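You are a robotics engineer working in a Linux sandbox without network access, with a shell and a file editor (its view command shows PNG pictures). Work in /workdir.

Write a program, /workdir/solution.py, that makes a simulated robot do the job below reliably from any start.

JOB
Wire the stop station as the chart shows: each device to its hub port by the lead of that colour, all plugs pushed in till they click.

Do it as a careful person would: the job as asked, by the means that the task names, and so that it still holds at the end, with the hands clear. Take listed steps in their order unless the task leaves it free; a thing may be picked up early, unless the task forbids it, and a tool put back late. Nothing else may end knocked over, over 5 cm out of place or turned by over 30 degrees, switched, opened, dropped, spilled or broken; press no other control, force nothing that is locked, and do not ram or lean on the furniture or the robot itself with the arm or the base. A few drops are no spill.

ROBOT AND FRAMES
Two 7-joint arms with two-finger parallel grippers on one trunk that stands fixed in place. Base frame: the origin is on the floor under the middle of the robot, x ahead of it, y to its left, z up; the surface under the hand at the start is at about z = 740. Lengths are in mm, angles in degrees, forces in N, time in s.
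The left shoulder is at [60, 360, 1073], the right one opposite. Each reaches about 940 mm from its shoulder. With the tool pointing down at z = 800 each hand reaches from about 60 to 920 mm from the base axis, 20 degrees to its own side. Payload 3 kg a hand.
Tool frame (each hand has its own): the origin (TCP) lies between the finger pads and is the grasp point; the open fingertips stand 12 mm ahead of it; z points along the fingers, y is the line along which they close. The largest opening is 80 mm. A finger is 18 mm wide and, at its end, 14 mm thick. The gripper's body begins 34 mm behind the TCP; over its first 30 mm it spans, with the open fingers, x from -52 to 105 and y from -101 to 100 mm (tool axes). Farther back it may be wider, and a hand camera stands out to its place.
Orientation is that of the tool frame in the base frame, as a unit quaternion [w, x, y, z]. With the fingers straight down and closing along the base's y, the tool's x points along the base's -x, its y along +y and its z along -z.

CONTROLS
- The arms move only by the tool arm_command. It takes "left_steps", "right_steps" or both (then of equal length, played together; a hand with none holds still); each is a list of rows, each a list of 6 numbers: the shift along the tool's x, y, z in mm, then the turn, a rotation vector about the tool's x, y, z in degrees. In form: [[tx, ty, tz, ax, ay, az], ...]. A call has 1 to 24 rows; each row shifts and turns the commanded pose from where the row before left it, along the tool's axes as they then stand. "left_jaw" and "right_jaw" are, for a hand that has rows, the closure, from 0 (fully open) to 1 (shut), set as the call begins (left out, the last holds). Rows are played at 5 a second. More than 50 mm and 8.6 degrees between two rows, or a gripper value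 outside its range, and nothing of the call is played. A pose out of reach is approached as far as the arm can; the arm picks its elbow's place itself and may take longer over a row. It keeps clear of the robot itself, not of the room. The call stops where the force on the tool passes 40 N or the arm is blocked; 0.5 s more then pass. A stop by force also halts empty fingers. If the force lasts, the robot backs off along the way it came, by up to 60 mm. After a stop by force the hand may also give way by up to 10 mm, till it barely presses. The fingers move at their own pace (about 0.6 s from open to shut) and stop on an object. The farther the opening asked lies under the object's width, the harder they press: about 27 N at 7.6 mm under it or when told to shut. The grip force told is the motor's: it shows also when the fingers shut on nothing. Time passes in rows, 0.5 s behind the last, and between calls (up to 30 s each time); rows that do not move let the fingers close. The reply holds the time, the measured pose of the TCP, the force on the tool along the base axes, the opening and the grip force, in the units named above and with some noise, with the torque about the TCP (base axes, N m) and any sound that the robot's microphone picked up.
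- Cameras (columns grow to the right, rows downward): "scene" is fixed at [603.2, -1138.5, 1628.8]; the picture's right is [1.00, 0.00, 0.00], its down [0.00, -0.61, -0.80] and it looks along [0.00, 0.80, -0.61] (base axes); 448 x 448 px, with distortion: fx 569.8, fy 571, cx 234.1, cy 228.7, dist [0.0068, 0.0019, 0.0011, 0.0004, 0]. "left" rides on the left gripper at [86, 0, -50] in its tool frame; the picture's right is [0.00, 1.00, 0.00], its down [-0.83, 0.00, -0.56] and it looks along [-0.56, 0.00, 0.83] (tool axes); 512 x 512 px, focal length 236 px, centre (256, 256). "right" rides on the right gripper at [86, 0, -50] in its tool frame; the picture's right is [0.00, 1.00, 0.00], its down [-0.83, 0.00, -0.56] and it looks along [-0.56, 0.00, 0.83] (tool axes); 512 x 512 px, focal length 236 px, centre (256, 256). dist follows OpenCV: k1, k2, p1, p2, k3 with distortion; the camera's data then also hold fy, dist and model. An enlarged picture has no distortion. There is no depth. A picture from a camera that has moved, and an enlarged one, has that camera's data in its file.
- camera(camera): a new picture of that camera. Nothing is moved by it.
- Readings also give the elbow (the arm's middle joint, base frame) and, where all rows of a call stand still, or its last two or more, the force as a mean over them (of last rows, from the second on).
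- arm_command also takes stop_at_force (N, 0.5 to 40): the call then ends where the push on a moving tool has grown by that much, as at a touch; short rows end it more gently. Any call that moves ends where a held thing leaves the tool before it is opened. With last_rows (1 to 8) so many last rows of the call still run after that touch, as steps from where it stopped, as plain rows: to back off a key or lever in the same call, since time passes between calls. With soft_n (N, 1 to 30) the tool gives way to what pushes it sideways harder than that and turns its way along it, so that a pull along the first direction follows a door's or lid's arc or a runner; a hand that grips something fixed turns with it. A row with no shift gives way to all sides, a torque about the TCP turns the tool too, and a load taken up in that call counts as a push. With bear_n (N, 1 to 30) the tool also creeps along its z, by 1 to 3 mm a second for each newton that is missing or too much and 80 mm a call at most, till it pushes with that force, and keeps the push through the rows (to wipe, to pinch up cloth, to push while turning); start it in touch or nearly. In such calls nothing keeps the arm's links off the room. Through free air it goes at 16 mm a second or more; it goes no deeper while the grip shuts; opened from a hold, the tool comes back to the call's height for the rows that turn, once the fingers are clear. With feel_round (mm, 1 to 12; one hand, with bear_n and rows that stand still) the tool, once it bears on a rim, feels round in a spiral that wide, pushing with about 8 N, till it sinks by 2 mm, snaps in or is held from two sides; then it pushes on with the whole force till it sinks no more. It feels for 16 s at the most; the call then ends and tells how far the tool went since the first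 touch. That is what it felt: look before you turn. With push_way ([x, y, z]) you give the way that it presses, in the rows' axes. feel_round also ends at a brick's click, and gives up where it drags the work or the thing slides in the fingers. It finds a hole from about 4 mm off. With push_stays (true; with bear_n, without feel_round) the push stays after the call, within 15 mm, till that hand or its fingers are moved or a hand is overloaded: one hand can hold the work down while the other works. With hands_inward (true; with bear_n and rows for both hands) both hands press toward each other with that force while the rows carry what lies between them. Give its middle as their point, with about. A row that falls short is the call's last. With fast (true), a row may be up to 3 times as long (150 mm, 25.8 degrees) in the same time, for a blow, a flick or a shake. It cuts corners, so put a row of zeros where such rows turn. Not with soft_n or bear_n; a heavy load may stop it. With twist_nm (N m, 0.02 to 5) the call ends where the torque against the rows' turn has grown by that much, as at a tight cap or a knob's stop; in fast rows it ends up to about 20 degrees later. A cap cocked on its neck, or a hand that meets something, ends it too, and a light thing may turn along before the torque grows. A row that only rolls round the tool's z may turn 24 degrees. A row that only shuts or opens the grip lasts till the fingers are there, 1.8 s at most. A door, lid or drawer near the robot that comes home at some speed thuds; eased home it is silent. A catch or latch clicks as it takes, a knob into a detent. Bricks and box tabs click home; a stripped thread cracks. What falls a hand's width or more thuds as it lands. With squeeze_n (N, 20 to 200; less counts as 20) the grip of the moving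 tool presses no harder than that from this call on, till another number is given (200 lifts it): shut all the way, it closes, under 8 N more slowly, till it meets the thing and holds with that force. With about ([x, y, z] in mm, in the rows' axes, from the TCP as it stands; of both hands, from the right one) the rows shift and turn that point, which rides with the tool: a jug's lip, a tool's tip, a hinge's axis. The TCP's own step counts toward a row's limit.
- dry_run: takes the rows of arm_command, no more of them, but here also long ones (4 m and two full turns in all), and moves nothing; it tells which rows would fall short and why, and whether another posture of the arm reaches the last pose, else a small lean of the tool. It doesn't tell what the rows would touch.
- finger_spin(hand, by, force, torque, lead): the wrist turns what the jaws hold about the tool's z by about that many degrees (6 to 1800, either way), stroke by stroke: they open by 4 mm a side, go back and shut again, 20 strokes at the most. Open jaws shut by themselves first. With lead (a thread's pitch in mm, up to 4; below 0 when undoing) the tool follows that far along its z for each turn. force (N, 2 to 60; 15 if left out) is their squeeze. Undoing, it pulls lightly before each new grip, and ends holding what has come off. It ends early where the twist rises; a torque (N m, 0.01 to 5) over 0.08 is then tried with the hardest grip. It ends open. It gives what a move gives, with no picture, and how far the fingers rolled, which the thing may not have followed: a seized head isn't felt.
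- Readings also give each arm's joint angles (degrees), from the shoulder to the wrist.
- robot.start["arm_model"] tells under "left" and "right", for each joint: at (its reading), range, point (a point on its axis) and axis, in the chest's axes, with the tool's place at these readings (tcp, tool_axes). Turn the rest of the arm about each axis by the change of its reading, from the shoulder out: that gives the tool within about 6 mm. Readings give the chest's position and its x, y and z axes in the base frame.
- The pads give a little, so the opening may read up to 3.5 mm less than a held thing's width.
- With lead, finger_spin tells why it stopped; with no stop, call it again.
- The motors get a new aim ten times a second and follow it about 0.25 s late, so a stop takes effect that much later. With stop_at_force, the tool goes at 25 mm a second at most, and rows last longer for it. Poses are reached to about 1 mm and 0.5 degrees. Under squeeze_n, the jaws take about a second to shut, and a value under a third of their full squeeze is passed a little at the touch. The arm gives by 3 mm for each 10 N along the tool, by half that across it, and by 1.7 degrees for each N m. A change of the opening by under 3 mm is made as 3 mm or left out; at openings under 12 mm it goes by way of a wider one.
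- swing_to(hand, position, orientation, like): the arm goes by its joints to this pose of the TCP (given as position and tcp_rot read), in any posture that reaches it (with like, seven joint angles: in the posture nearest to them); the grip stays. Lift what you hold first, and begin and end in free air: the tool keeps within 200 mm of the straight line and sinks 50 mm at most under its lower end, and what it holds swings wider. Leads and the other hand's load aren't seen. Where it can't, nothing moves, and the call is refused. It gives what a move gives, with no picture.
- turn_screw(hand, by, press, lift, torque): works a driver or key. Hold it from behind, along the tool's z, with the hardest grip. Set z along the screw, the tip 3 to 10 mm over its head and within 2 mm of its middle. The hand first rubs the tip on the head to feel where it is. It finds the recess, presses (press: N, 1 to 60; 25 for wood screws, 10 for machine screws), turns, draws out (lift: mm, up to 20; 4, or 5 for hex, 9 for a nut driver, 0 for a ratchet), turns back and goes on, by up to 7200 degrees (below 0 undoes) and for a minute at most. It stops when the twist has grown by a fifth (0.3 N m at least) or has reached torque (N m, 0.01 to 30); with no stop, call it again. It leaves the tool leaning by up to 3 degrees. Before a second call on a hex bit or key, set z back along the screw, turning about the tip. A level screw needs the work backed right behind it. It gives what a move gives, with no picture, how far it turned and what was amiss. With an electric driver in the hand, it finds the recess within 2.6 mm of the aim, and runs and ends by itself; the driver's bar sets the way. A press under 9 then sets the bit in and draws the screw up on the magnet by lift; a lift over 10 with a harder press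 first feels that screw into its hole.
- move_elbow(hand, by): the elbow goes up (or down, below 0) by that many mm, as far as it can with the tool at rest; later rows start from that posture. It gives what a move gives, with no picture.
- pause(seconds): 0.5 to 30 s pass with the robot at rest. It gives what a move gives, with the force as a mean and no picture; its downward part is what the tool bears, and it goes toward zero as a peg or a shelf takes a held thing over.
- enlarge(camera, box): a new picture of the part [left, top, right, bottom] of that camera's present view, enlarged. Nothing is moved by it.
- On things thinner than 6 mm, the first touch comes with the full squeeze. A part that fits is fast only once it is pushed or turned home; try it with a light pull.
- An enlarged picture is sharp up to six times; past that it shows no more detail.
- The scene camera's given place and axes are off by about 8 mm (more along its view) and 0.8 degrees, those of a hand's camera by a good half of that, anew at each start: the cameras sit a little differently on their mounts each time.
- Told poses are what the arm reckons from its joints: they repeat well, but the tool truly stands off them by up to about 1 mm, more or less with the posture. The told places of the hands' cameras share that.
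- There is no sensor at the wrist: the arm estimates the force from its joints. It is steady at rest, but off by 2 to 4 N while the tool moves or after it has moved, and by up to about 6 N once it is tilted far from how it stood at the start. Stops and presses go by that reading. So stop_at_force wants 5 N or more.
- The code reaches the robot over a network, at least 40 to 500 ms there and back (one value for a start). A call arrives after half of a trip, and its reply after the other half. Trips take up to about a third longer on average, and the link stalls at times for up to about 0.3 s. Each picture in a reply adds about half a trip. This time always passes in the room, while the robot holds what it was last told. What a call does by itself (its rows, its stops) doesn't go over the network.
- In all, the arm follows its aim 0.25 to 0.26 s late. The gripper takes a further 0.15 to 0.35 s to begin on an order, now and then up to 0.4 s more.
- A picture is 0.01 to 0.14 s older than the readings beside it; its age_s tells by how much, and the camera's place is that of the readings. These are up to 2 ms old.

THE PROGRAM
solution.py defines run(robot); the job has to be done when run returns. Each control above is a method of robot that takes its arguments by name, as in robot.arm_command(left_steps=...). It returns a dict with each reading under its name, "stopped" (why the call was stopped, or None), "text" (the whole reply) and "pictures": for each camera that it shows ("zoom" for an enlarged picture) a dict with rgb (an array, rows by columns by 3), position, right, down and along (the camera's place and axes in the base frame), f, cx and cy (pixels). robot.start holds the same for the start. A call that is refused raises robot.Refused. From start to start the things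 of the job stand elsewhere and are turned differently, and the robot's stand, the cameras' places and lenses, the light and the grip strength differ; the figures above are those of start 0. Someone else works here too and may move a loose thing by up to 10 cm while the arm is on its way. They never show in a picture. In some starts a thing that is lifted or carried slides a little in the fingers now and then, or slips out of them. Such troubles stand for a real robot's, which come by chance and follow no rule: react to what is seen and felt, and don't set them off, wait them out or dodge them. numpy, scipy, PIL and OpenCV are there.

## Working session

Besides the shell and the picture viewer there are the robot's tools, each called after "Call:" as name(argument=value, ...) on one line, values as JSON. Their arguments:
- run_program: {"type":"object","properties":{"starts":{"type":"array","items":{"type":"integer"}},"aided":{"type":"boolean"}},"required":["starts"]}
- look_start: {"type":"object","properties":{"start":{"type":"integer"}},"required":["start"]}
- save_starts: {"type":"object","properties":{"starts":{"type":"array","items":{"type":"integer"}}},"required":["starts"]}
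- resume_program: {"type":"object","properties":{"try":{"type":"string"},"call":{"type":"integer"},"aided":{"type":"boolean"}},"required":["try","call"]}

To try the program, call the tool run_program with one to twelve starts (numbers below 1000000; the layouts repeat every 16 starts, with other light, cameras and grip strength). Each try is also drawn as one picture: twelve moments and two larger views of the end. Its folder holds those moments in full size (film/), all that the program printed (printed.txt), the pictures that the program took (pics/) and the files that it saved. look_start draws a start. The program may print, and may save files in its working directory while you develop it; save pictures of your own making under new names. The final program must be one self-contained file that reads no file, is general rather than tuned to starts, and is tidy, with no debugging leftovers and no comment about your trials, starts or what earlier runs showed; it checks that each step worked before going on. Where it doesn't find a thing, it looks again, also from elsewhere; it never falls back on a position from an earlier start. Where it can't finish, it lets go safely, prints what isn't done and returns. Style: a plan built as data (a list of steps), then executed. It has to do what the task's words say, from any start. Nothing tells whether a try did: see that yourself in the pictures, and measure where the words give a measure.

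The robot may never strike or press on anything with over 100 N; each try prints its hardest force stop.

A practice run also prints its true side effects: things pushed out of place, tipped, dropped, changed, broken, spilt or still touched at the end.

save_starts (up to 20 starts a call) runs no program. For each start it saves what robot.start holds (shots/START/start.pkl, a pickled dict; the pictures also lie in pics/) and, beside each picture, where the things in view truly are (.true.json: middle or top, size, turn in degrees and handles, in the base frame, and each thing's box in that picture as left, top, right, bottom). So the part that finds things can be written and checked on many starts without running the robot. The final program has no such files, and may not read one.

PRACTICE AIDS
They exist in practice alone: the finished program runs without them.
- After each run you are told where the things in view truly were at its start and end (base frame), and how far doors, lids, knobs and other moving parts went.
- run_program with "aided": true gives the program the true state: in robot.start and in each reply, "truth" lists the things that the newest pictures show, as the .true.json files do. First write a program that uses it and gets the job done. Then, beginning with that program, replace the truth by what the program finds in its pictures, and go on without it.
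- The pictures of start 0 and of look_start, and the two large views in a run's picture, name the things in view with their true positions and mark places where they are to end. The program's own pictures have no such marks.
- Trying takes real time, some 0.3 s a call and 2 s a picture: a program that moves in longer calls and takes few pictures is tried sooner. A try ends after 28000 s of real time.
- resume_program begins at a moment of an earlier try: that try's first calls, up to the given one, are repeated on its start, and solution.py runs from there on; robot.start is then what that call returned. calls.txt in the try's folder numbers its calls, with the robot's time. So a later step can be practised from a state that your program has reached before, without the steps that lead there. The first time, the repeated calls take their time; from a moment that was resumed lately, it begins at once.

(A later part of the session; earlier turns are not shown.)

View /workdir/v/g0.png

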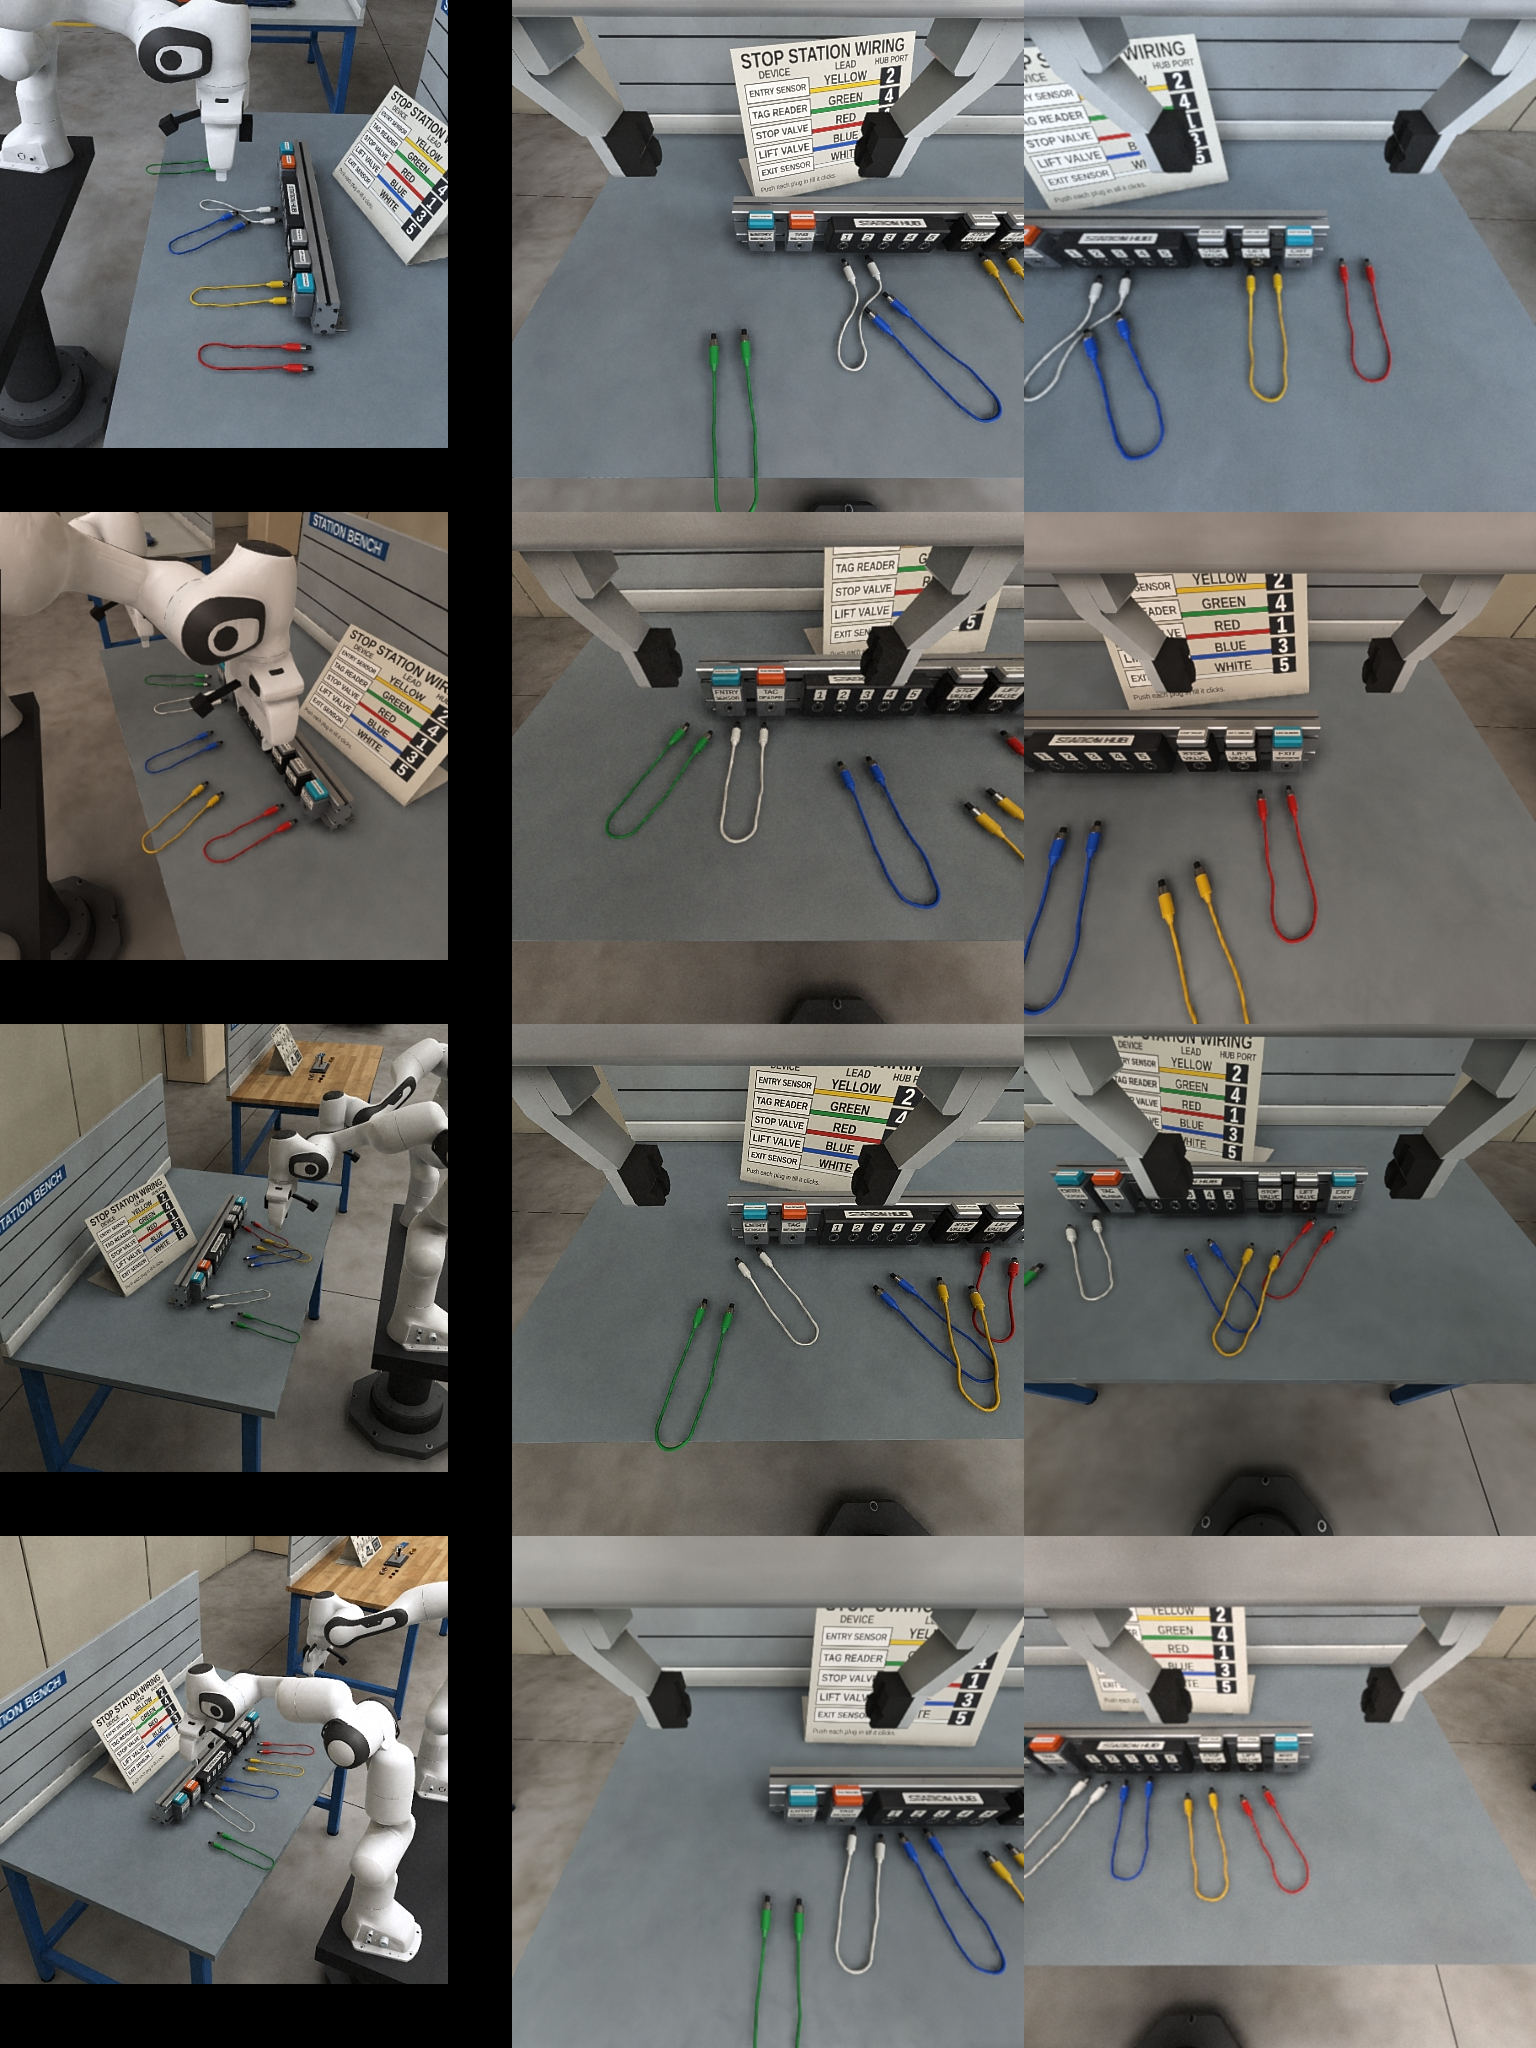

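View /workdir/v/g1.png

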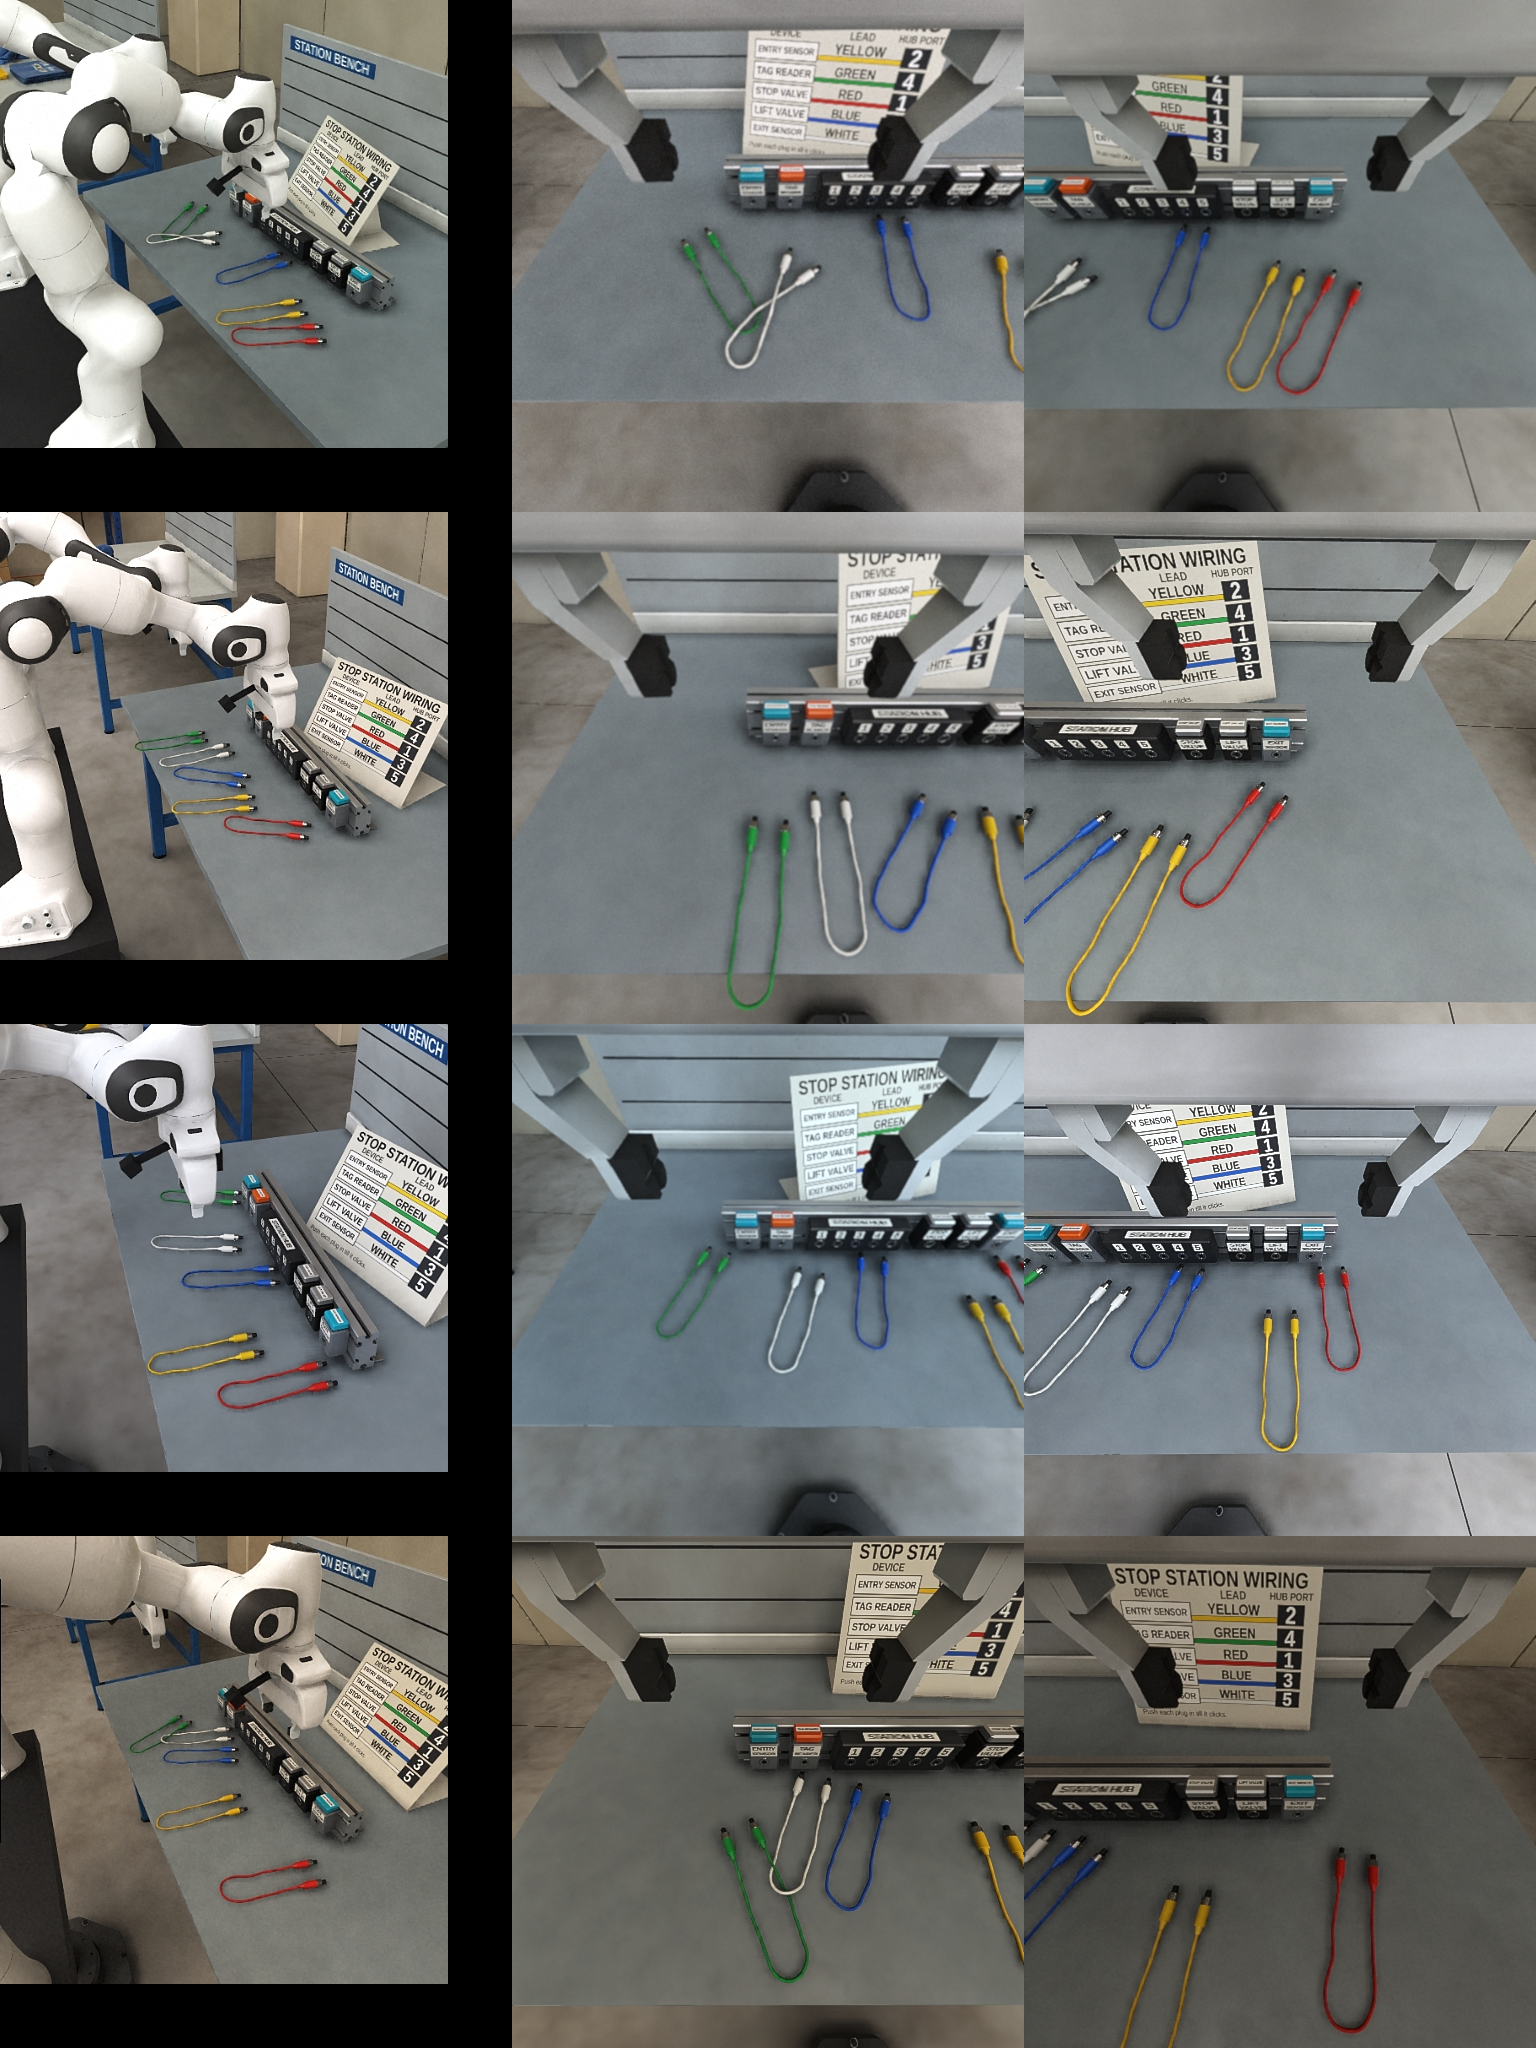

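View /workdir/v/g2.png

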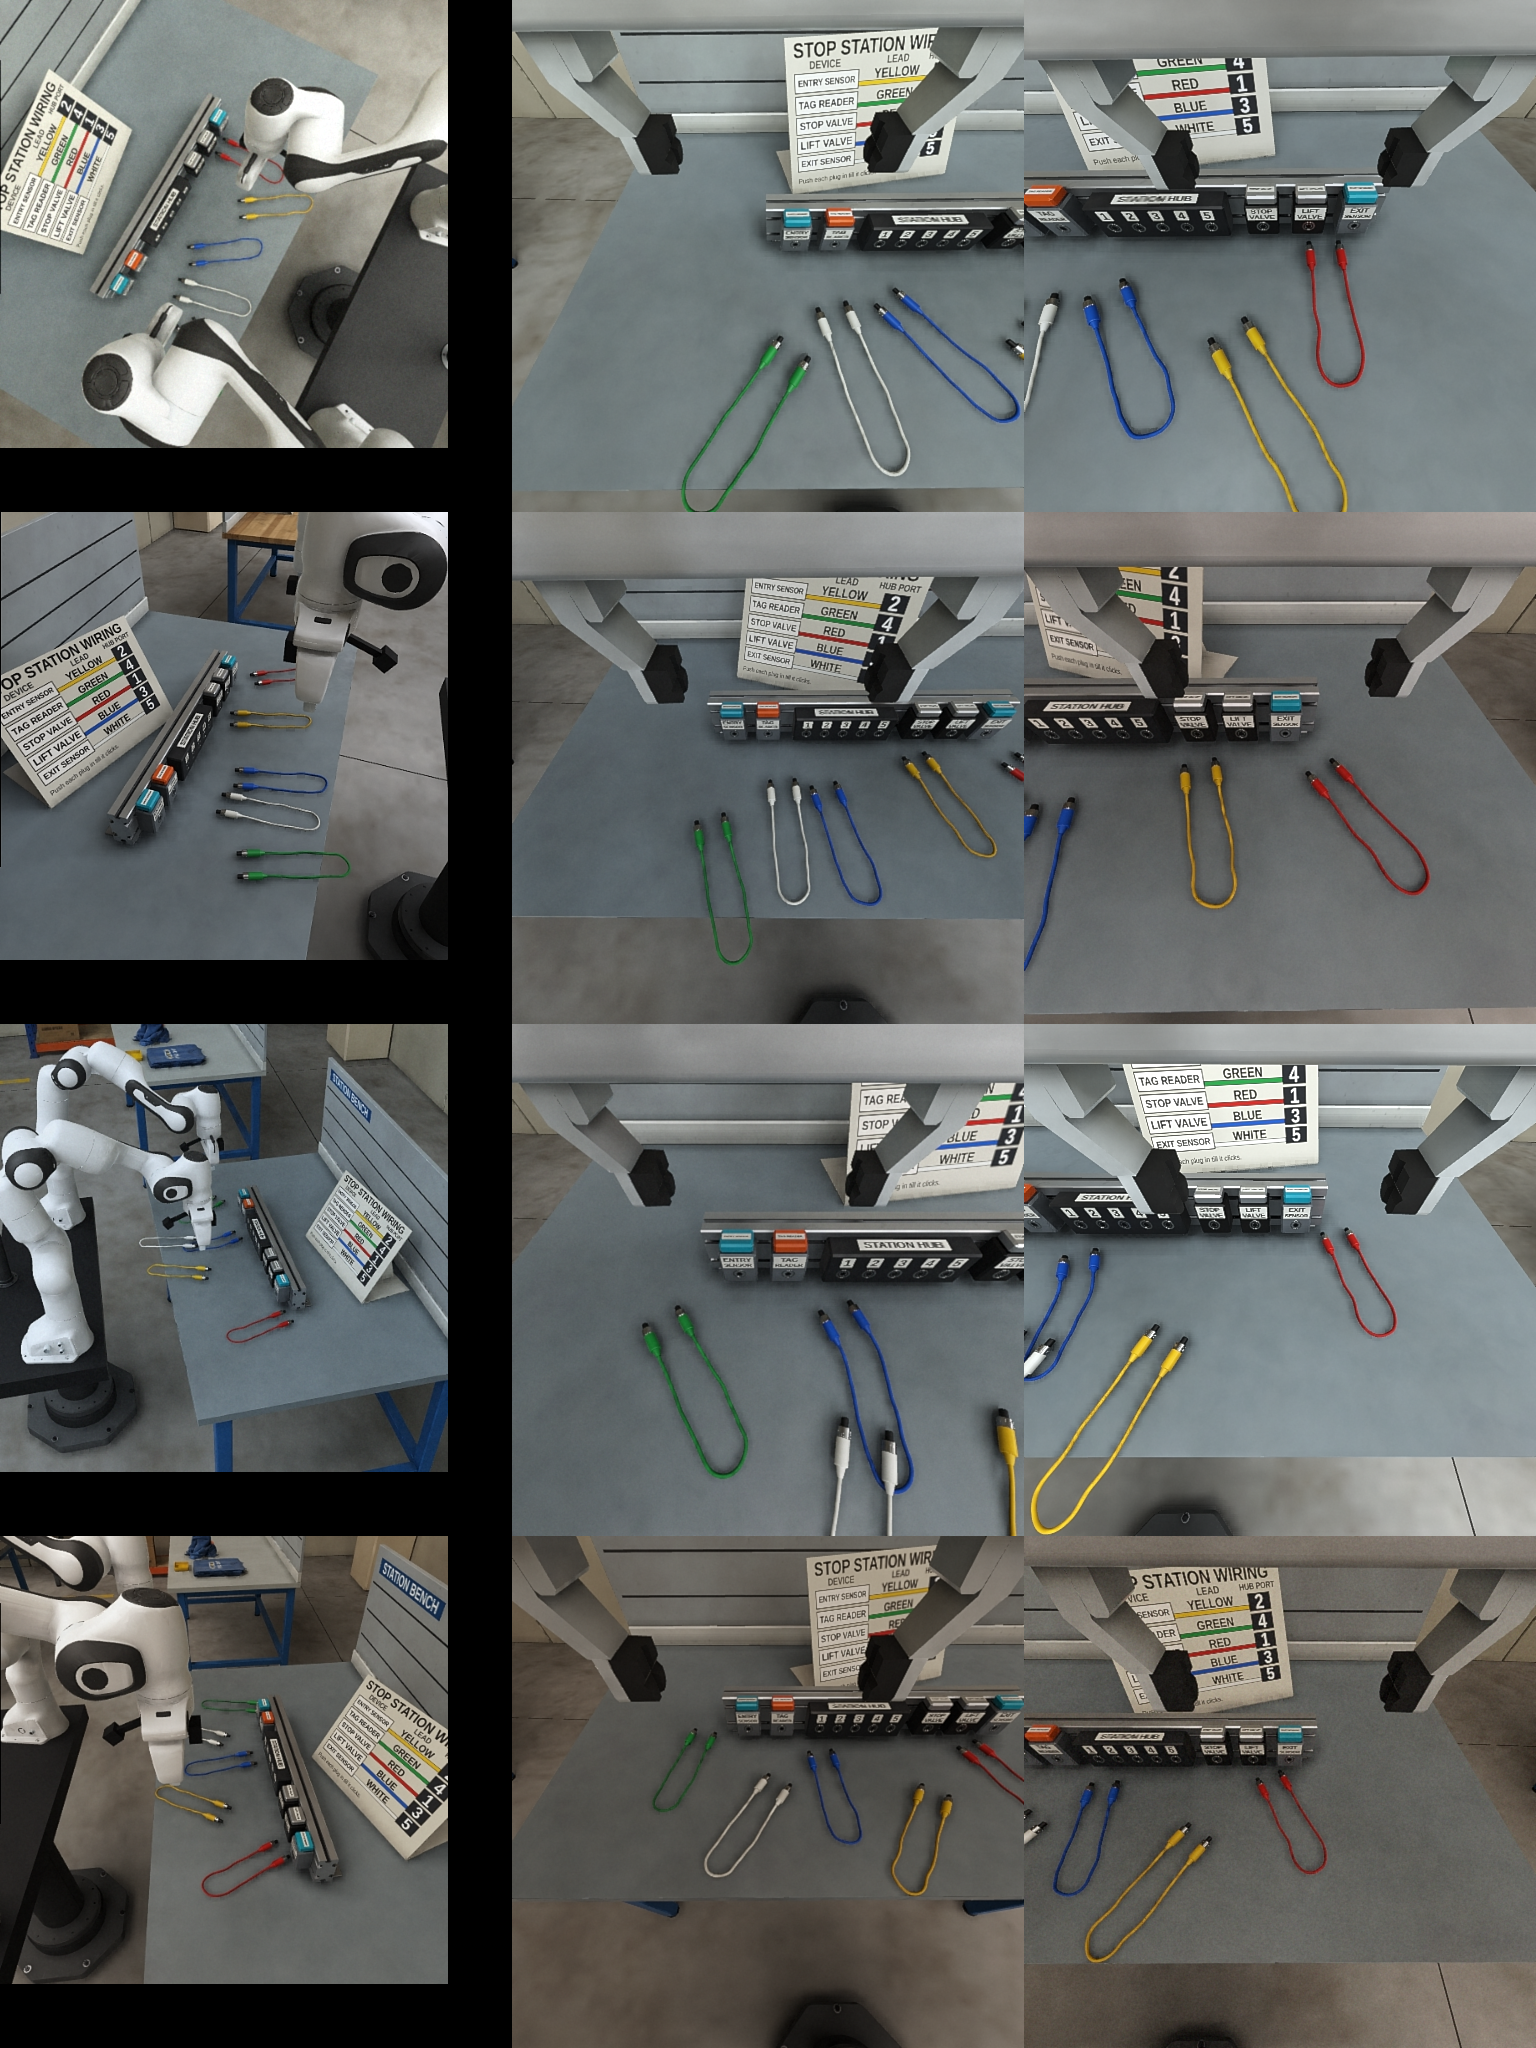

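View /workdir/v/g3.png

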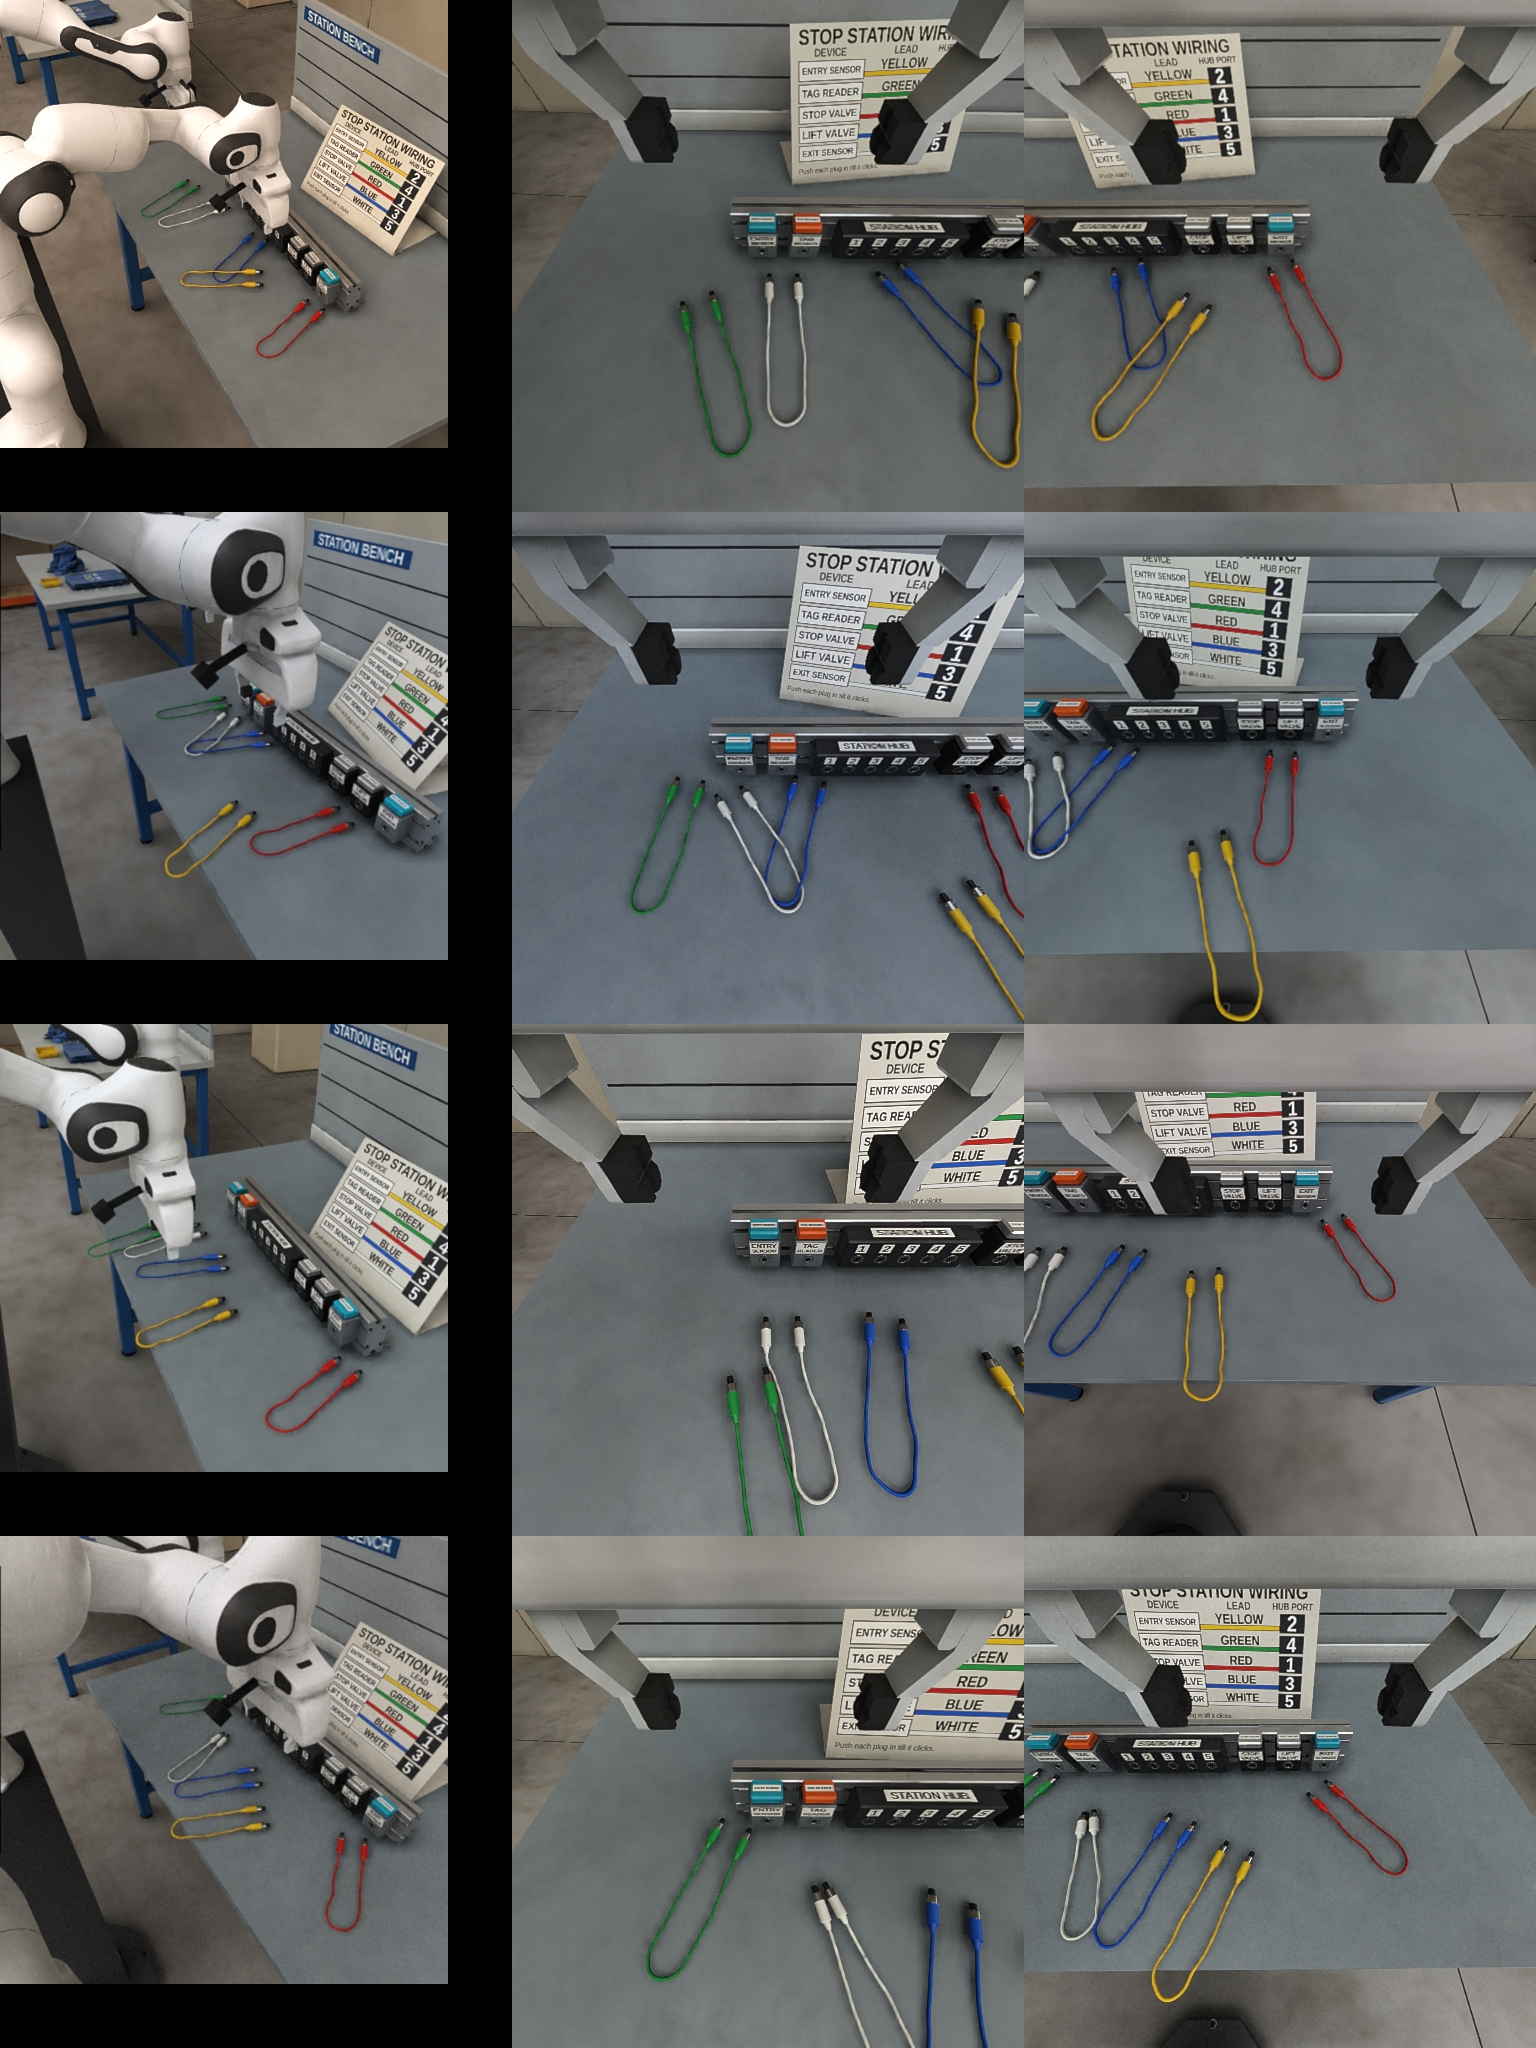

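```bash
cd /workdir; cat > util.py <<'E'
import pickle,json,numpy as np
from scipy.spatial.transform import Rotation as Rot
np.set_printoptions(precision=2,suppress=True,linewidth=160)
def qR(q): return Rot.from_quat([q[1],q[2],q[3],q[0]]).as_matrix()
def load(s): return pickle.load(open(f'shots/{s}/start.pkl','rb'))
def truth(s): return json.load(open(f'shots/{s}/pics/000_left.true.json'))['things']
def ray(p,u,v):
    d=np.array(p['along'])+np.array(p['right'])*(u-p['cx'])/p['f']+np.array(p['down'])*(v-p['cy'])/p.get('fy',p['f'])
    return np.array(p['position'],float),d/np.linalg.norm(d)
def proj(p,X):
    d=np.asarray(X,float)-np.array(p['position'])
    z=d@np.array(p['along'])
    return np.stack([p['cx']+p['f']*(d@np.array(p['right']))/z,p['cy']+p.get('fy',p['f'])*(d@np.array(p['down']))/z],-1)
def tri(rays):
    A=np.zeros((3,3));b=np.zeros(3)
    for o,d in rays:
        M=np.eye(3)-np.outer(d,d);A+=M;b+=M@o
    X=np.linalg.solve(A,b)
    return X,[round(float(np.linalg.norm(np.cross(X-o,d))),2) for o,d in rays]
E
python3 -c "
from util import *
for s in range(16):
    d=load(s)
    o=f'{s} chest {d[\"chest position\"]} '
    for h in ['left','right']:
        R=qR(d[h+'_tcp_rot']);p=d['pictures'][h]
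        o+=f'{h[0]} {np.round(d[h+\"_position\"])} cam {R.T@(p[\"position\"]-d[h+\"_position\"])} al {R.T@p[\"along\"]} f {p[\"f\"]} '+('D ' if 'dist' in p else '')
    print(o)
for s in range(16):
    print(s,' | '.join(f'{t[\"name\"][0]} {t[\"centre\"][0]:.0f},{t[\"centre\"][1]:.0f},{t[\"centre\"][2]:.0f} {t[\"yaw\"]+90:.0f}' for t in truth(s) if 'plug' in t['name']))
"
```

```text
0 chest [0.0, 0.1, 1073.1] l [ 550.  267. 1111.] cam [ 86.4   -0.9  -49.33] al [-0.56 -0.    0.83] f 236.4 r [ 592. -251. 1106.] cam [ 85.9    0.73 -50.5 ] al [-0.56 -0.    0.83] f 236.4 
1 chest [-0.1, -0.1, 1073.1] l [ 504.  201. 1027.] cam [ 86.9    0.6  -49.83] al [-0.57 -0.    0.82] f 236.4 r [ 607. -267. 1062.] cam [ 85.7  -0.8 -49.4] al [-0.56  0.    0.83] f 236.4 
2 chest [-0.1, 0.0, 1072.9] l [ 487.  356. 1086.] cam [ 86.4    0.8  -50.07] al [-0.56 -0.    0.83] f 236.4 r [ 407.  -55. 1069.] cam [ 86.2   -0.54 -50.53] al [-0.56  0.    0.83] f 236.4 
3 chest [0.0, 0.1, 1073.0] l [ 634.  277. 1112.] cam [ 87.1  -0.3 -49.5] al [-0.56 -0.    0.83] f 236.4 r [ 510. -316. 1116.] cam [ 85.2   -0.33 -50.53] al [-0.56  0.    0.83] f 236.4 
4 chest [-0.1, 0.1, 1072.9] l [ 466.  240. 1071.] cam [ 86.8   0.6 -49.9] al [-0.56 -0.    0.83] f 236.4 r [ 481. -199. 1086.] cam [ 85.5  -0.9 -50.6] al [-0.56 -0.    0.83] f 236.4 
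5 chest [0.1, 0.1, 1073.0] l [ 526.  240. 1071.] cam [ 85.4   0.4 -49.8] al [-0.56 -0.    0.83] f 236.4 r [ 566. -334. 1089.] cam [ 86.9   -0.17 -50.5 ] al [-0.56  0.    0.83] f 236.4 
6 chest [-0.2, 0.1, 1073.1] l [ 465.  231. 1130.] cam [ 85.3    0.7  -49.67] al [-0.56  0.    0.83] f 236.4 r [ 506. -209. 1116.] cam [ 86.8   -0.07 -49.87] al [-0.56  0.    0.83] f 236.4 
7 chest [-0.2, -0.1, 1073.0] l [ 542.  268. 1070.] cam [ 85.6    0.23 -50.1 ] al [-0.56  0.    0.83] f 236.4 r [ 643. -244. 1083.] cam [ 86.8  -0.2 -50.3] al [-0.56  0.    0.83] f 236.4 
8 chest [0.1, 0.1, 1072.8] l [ 562.  324. 1094.] cam [ 87.3    0.38 -49.7 ] al [-0.56 -0.    0.83] f 236.4 r [ 570. -161. 1025.] cam [ 85.4  -0.9 -50.6] al [-0.56 -0.    0.83] f 236.4 
9 chest [0.1, -0.0, 1072.9] l [ 525.  243. 1123.] cam [ 87.3   0.6 -49.6] al [-0.56  0.    0.83] f 236.4 r [ 605. -217. 1028.] cam [ 85.9  -0.9 -50.5] al [-0.56  0.    0.83] f 236.4 
10 chest [-0.0, -0.1, 1073.0] l [ 623.  184. 1026.] cam [ 85.5   0.2 -49.9] al [-0.56 -0.    0.83] f 236.4 r [ 495. -302. 1038.] cam [ 88.7    0.58 -49.2 ] al [-0.56 -0.    0.83] f 236.4 
11 chest [0.2, 0.1, 1072.8] l [ 466.  235. 1102.] cam [ 86.   -0.5 -49.9] al [-0.56  0.    0.83] f 236.4 r [ 550. -262. 1104.] cam [ 86.     0.67 -50.47] al [-0.56  0.    0.83] f 236.4 
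12 chest [0.1, 0.1, 1073.2] l [ 636.  262. 1087.] cam [ 86.9   -0.37 -49.9 ] al [-0.56  0.    0.83] f 236.4 r [ 600. -279. 1109.] cam [ 85.3   0.3 -50.6] al [-0.56 -0.    0.83] f 236.4 
13 chest [-0.1, 0.0, 1073.1] l [ 590.  222. 1101.] cam [ 86.9   -0.7  -49.83] al [-0.56  0.    0.83] f 236.4 r [ 505. -180. 1083.] cam [ 85.1    0.3  -50.23] al [-0.56 -0.    0.83] f 236.4 
14 chest [0.0, 0.2, 1073.0] l [ 618.  171. 1058.] cam [ 86.5  -0.4 -50. ] al [-0.56 -0.    0.83] f 236.4 r [ 465. -331. 1059.] cam [ 85.6   0.2 -50.4] al [-0.56 -0.    0.83] f 236.4 
15 chest [0.0, 0.1, 1073.0] l [ 655.  222. 1061.] cam [ 86.6  -0.4 -50.1] al [-0.56 -0.    0.83] f 236.4 r [ 504. -238. 1111.] cam [ 85.3   0.2 -50.7] al [-0.56 -0.    0.83] f 236.4 
0 y 724,-191,747 4 | y 728,-243,747 4 | g 555,351,747 8 | g 562,299,747 8 | r 748,-374,747 -1 | r 747,-426,747 -1 | b 607,67,747 36 | b 638,25,747 37 | w 708,100,747 11 | w 718,49,747 11
1 y 544,-111,747 28 | y 569,-157,747 28 | g 716,373,747 -24 | g 695,325,747 -24 | r 688,-237,747 9 | r 697,-289,747 9 | b 620,77,747 12 | b 630,26,747 12 | w 716,265,747 -3 | w 713,213,747 -3
2 y 640,13,748 -13 | y 620,-42,750 -14 | g 593,475,747 -11 | g 583,424,747 -11 | r 723,-115,747 -35 | r 693,-158,747 -35 | b 625,127,747 31 | b 655,84,747 35 | w 696,403,747 32 | w 724,358,747 32
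3 y 673,-125,747 16 | y 688,-174,747 16 | g 595,285,747 -5 | g 591,233,747 -5 | r 671,-246,747 25 | r 693,-293,747 25 | b 708,22,747 12 | b 719,-29,747 12 | w 722,124,747 -18 | w 706,75,747 -18
4 y 620,-188,747 -22 | y 600,-236,747 -22 | g 650,399,747 32 | g 680,358,747 32 | r 601,-292,747 -32 | r 574,-337,747 -32 | b 711,11,747 -6 | b 705,-41,747 -6 | w 625,210,747 162 | w 593,172,748 127
5 y 591,-127,747 -17 | y 576,-177,747 -17 | g 573,264,747 -7 | g 567,213,747 -7 | r 680,-291,747 -33 | r 652,-334,747 -33 | b 621,-20,747 -39 | b 588,-60,747 -39 | w 620,158,747 -1 | w 619,106,747 -1
6 y 605,-190,747 -1 | y 604,-242,747 -1 | g 740,379,747 -21 | g 721,331,747 -21 | r 714,-305,747 0 | r 714,-357,747 0 | b 721,16,747 -14 | b 709,-34,747 -14 | w 679,166,747 -20 | w 662,117,747 -20
7 y 610,-86,747 -7 | y 603,-137,747 -7 | g 601,333,747 23 | g 619,286,748 25 | r 671,-349,747 -13 | r 659,-399,747 -13 | b 695,103,747 -26 | b 672,56,747 -26 | w 722,208,747 -19 | w 707,158,747 -19
8 y 550,-77,747 34 | y 579,-120,747 34 | g 559,323,747 -37 | g 528,282,747 -37 | r 711,-209,747 1 | r 712,-261,747 1 | b 614,121,747 35 | b 644,78,747 36 | w 604,234,747 13 | w 616,183,747 13
9 y 729,-62,747 16 | y 743,-112,747 16 | g 578,378,747 18 | g 594,328,747 18 | r 715,-282,747 32 | r 742,-326,747 32 | b 654,154,747 12 | b 665,103,747 12 | w 667,244,747 4 | w 671,192,747 4
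10 y 536,-101,747 -22 | y 516,-149,747 -22 | g 654,352,747 35 | g 683,309,747 35 | r 734,-393,747 14 | r 746,-443,747 14 | b 673,89,747 20 | b 691,40,747 20 | w 526,94,747 -16 | w 512,44,747 -16
11 y 641,-74,747 -33 | y 613,-117,747 -33 | g 809,417,747 -14 | g 796,367,747 -14 | r 747,-224,747 24 | r 768,-271,747 24 | b 731,134,747 7 | b 737,82,747 7 | w 670,244,747 -32 | w 642,200,747 -32
12 y 692,-91,747 -27 | y 668,-137,747 -27 | g 684,402,747 23 | g 704,354,747 23 | r 746,-266,747 22 | r 766,-315,747 22 | b 748,46,747 28 | b 774,1,747 29 | w 739,262,747 0 | w 739,210,747 0
13 y 517,-49,747 20 | y 535,-97,747 20 | g 722,408,747 -8 | g 714,357,747 -8 | r 705,-163,747 -6 | r 699,-214,747 -6 | b 726,177,747 -18 | b 713,123,747 -21 | w 687,308,747 33 | w 706,262,748 34
14 y 616,-161,747 9 | y 625,-212,747 9 | g 583,217,747 13 | g 595,166,747 13 | r 762,-431,747 21 | r 780,-480,747 21 | b 683,8,747 -13 | b 671,-43,747 -13 | w 674,172,747 1 | w 675,120,747 1
15 y 565,-128,747 -23 | y 545,-175,747 -23 | g 741,314,747 -21 | g 722,265,747 -21 | r 676,-315,747 39 | r 709,-355,747 39 | b 625,-10,747 -20 | b 606,-60,747 -21 | w 627,147,747 15 | w 634,126,747 24
```

```bash
cd /workdir; cat > lib0.py <<'E'
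import numpy as np, pickle, time
from scipy.spatial.transform import Rotation as Rot
np.set_printoptions(precision=2,suppress=True,linewidth=160)
def qR(q): return Rot.from_quat([q[1],q[2],q[3],q[0]]).as_matrix()
DOWN=np.array([[-1.,0,0],[0,1,0],[0,0,-1]])
def ori(yaw=0,pitch=0,roll=0):
    return Rot.from_euler('z',yaw,degrees=True).as_matrix()@Rot.from_euler('y',-pitch,degrees=True).as_matrix()@Rot.from_euler('x',roll,degrees=True).as_matrix()@DOWN
class B:
    def __init__(s,robot):
        s.r=robot; s.last=robot.start; s.log=[]
    def pose(s,h): return np.array(s.last[h+'_position'],float),qR(s.last[h+'_tcp_rot'])
    def rows(s,h,p,R,step=40,ang=8):
        p0,R0=s.pose(h)
        if R is None: R=R0
        rv=Rot.from_matrix(R0.T@R).as_rotvec()
        n=max(1,int(np.ceil(max(np.linalg.norm(np.array(p)-p0)/step,np.degrees(np.linalg.norm(rv))/ang))))
        out=[]
        for i in range(n):
            Ri=R0@Rot.from_rotvec(rv*i/n).as_matrix()
            out.append([float(x) for x in list(Ri.T@(np.array(p)-p0)/n)+list(np.degrees(rv)/n)])
        return out
    def cmd(s,h,rows,jaw=None,**kw):
        a={h+'_steps':rows}
        if jaw is not None: a[h+'_jaw']=jaw
        s.last=s.r.arm_command(**a,**kw)
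        l=s.last
        print('t',l['t'],h,'pos',l[h+'_position'],'F',l[h+'_wrist_force'],'T',l[h+'_wrist_torque'],'w',l[h+'_width'],l[h+'_grasp_force'],'stop',l['stopped'],{k:v for k,v in l.items() if 'sound' in k or 'hear' in k},list(l.get('pictures',{})))
        return l
    def go(s,h,p,R=None,jaw=None,step=40,**kw):
        rows=s.rows(h,p,R,step)
        for i in range(0,len(rows),24): s.cmd(h,rows[i:i+24],jaw,**kw)
        return s.last
    def snap(s,h,tag,box=None):
        r=s.r.camera(camera=h) if box is None else s.r.enlarge(camera=h,box=box)
        p=list(r['pictures'].values())[0]
        s.log.append(dict(tag=tag,hand=h,pic=p,state={k:v for k,v in s.last.items() if k not in('pictures',)},rep={k:v for k,v in r.items() if k!='pictures'}))
        return p
    def save(s): pickle.dump(s.log,open('log.pkl','wb'))
E
cat lib0.py > solution.py; cat >> solution.py <<'E'
def run(robot):
    b=B(robot); h='left'
    r=b.go(h,[620,150,950],ori(0,10))
    print(r['text']); print(list(r.keys()))
    b.snap(h,'a')
    print(b.log[-1]['rep'])
    b.go(h,[680,150,880],ori(0,20)); b.snap(h,'b')
    b.snap(h,'bz',[128,128,384,384]); print(b.log[-1]['rep'],{k:v for k,v in b.log[-1]['pic'].items() if k!='rgb'})
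    b.go(h,[680,30,880],ori(0,20)); b.snap(h,'c'); b.snap(h,'cz',[128,128,384,384])
    b.go(h,[680,30,850],ori(0,30)); b.snap(h,'d'); b.snap(h,'dz',[128,128,384,384])
    b.go(h,[680,-100,850],ori(0,30)); b.snap(h,'e'); b.snap(h,'ez',[128,128,384,384])
    b.go(h,[680,180,850],ori(0,30)); b.snap(h,'f'); b.snap(h,'fz',[128,128,384,384])
    b.snap('scene','s')
    b.go(h,[560,300,800],ori(8,0)); b.snap(h,'g'); b.snap(h,'gz',[192,192,320,320])
    b.save()
E
```

```text
(no output)
```

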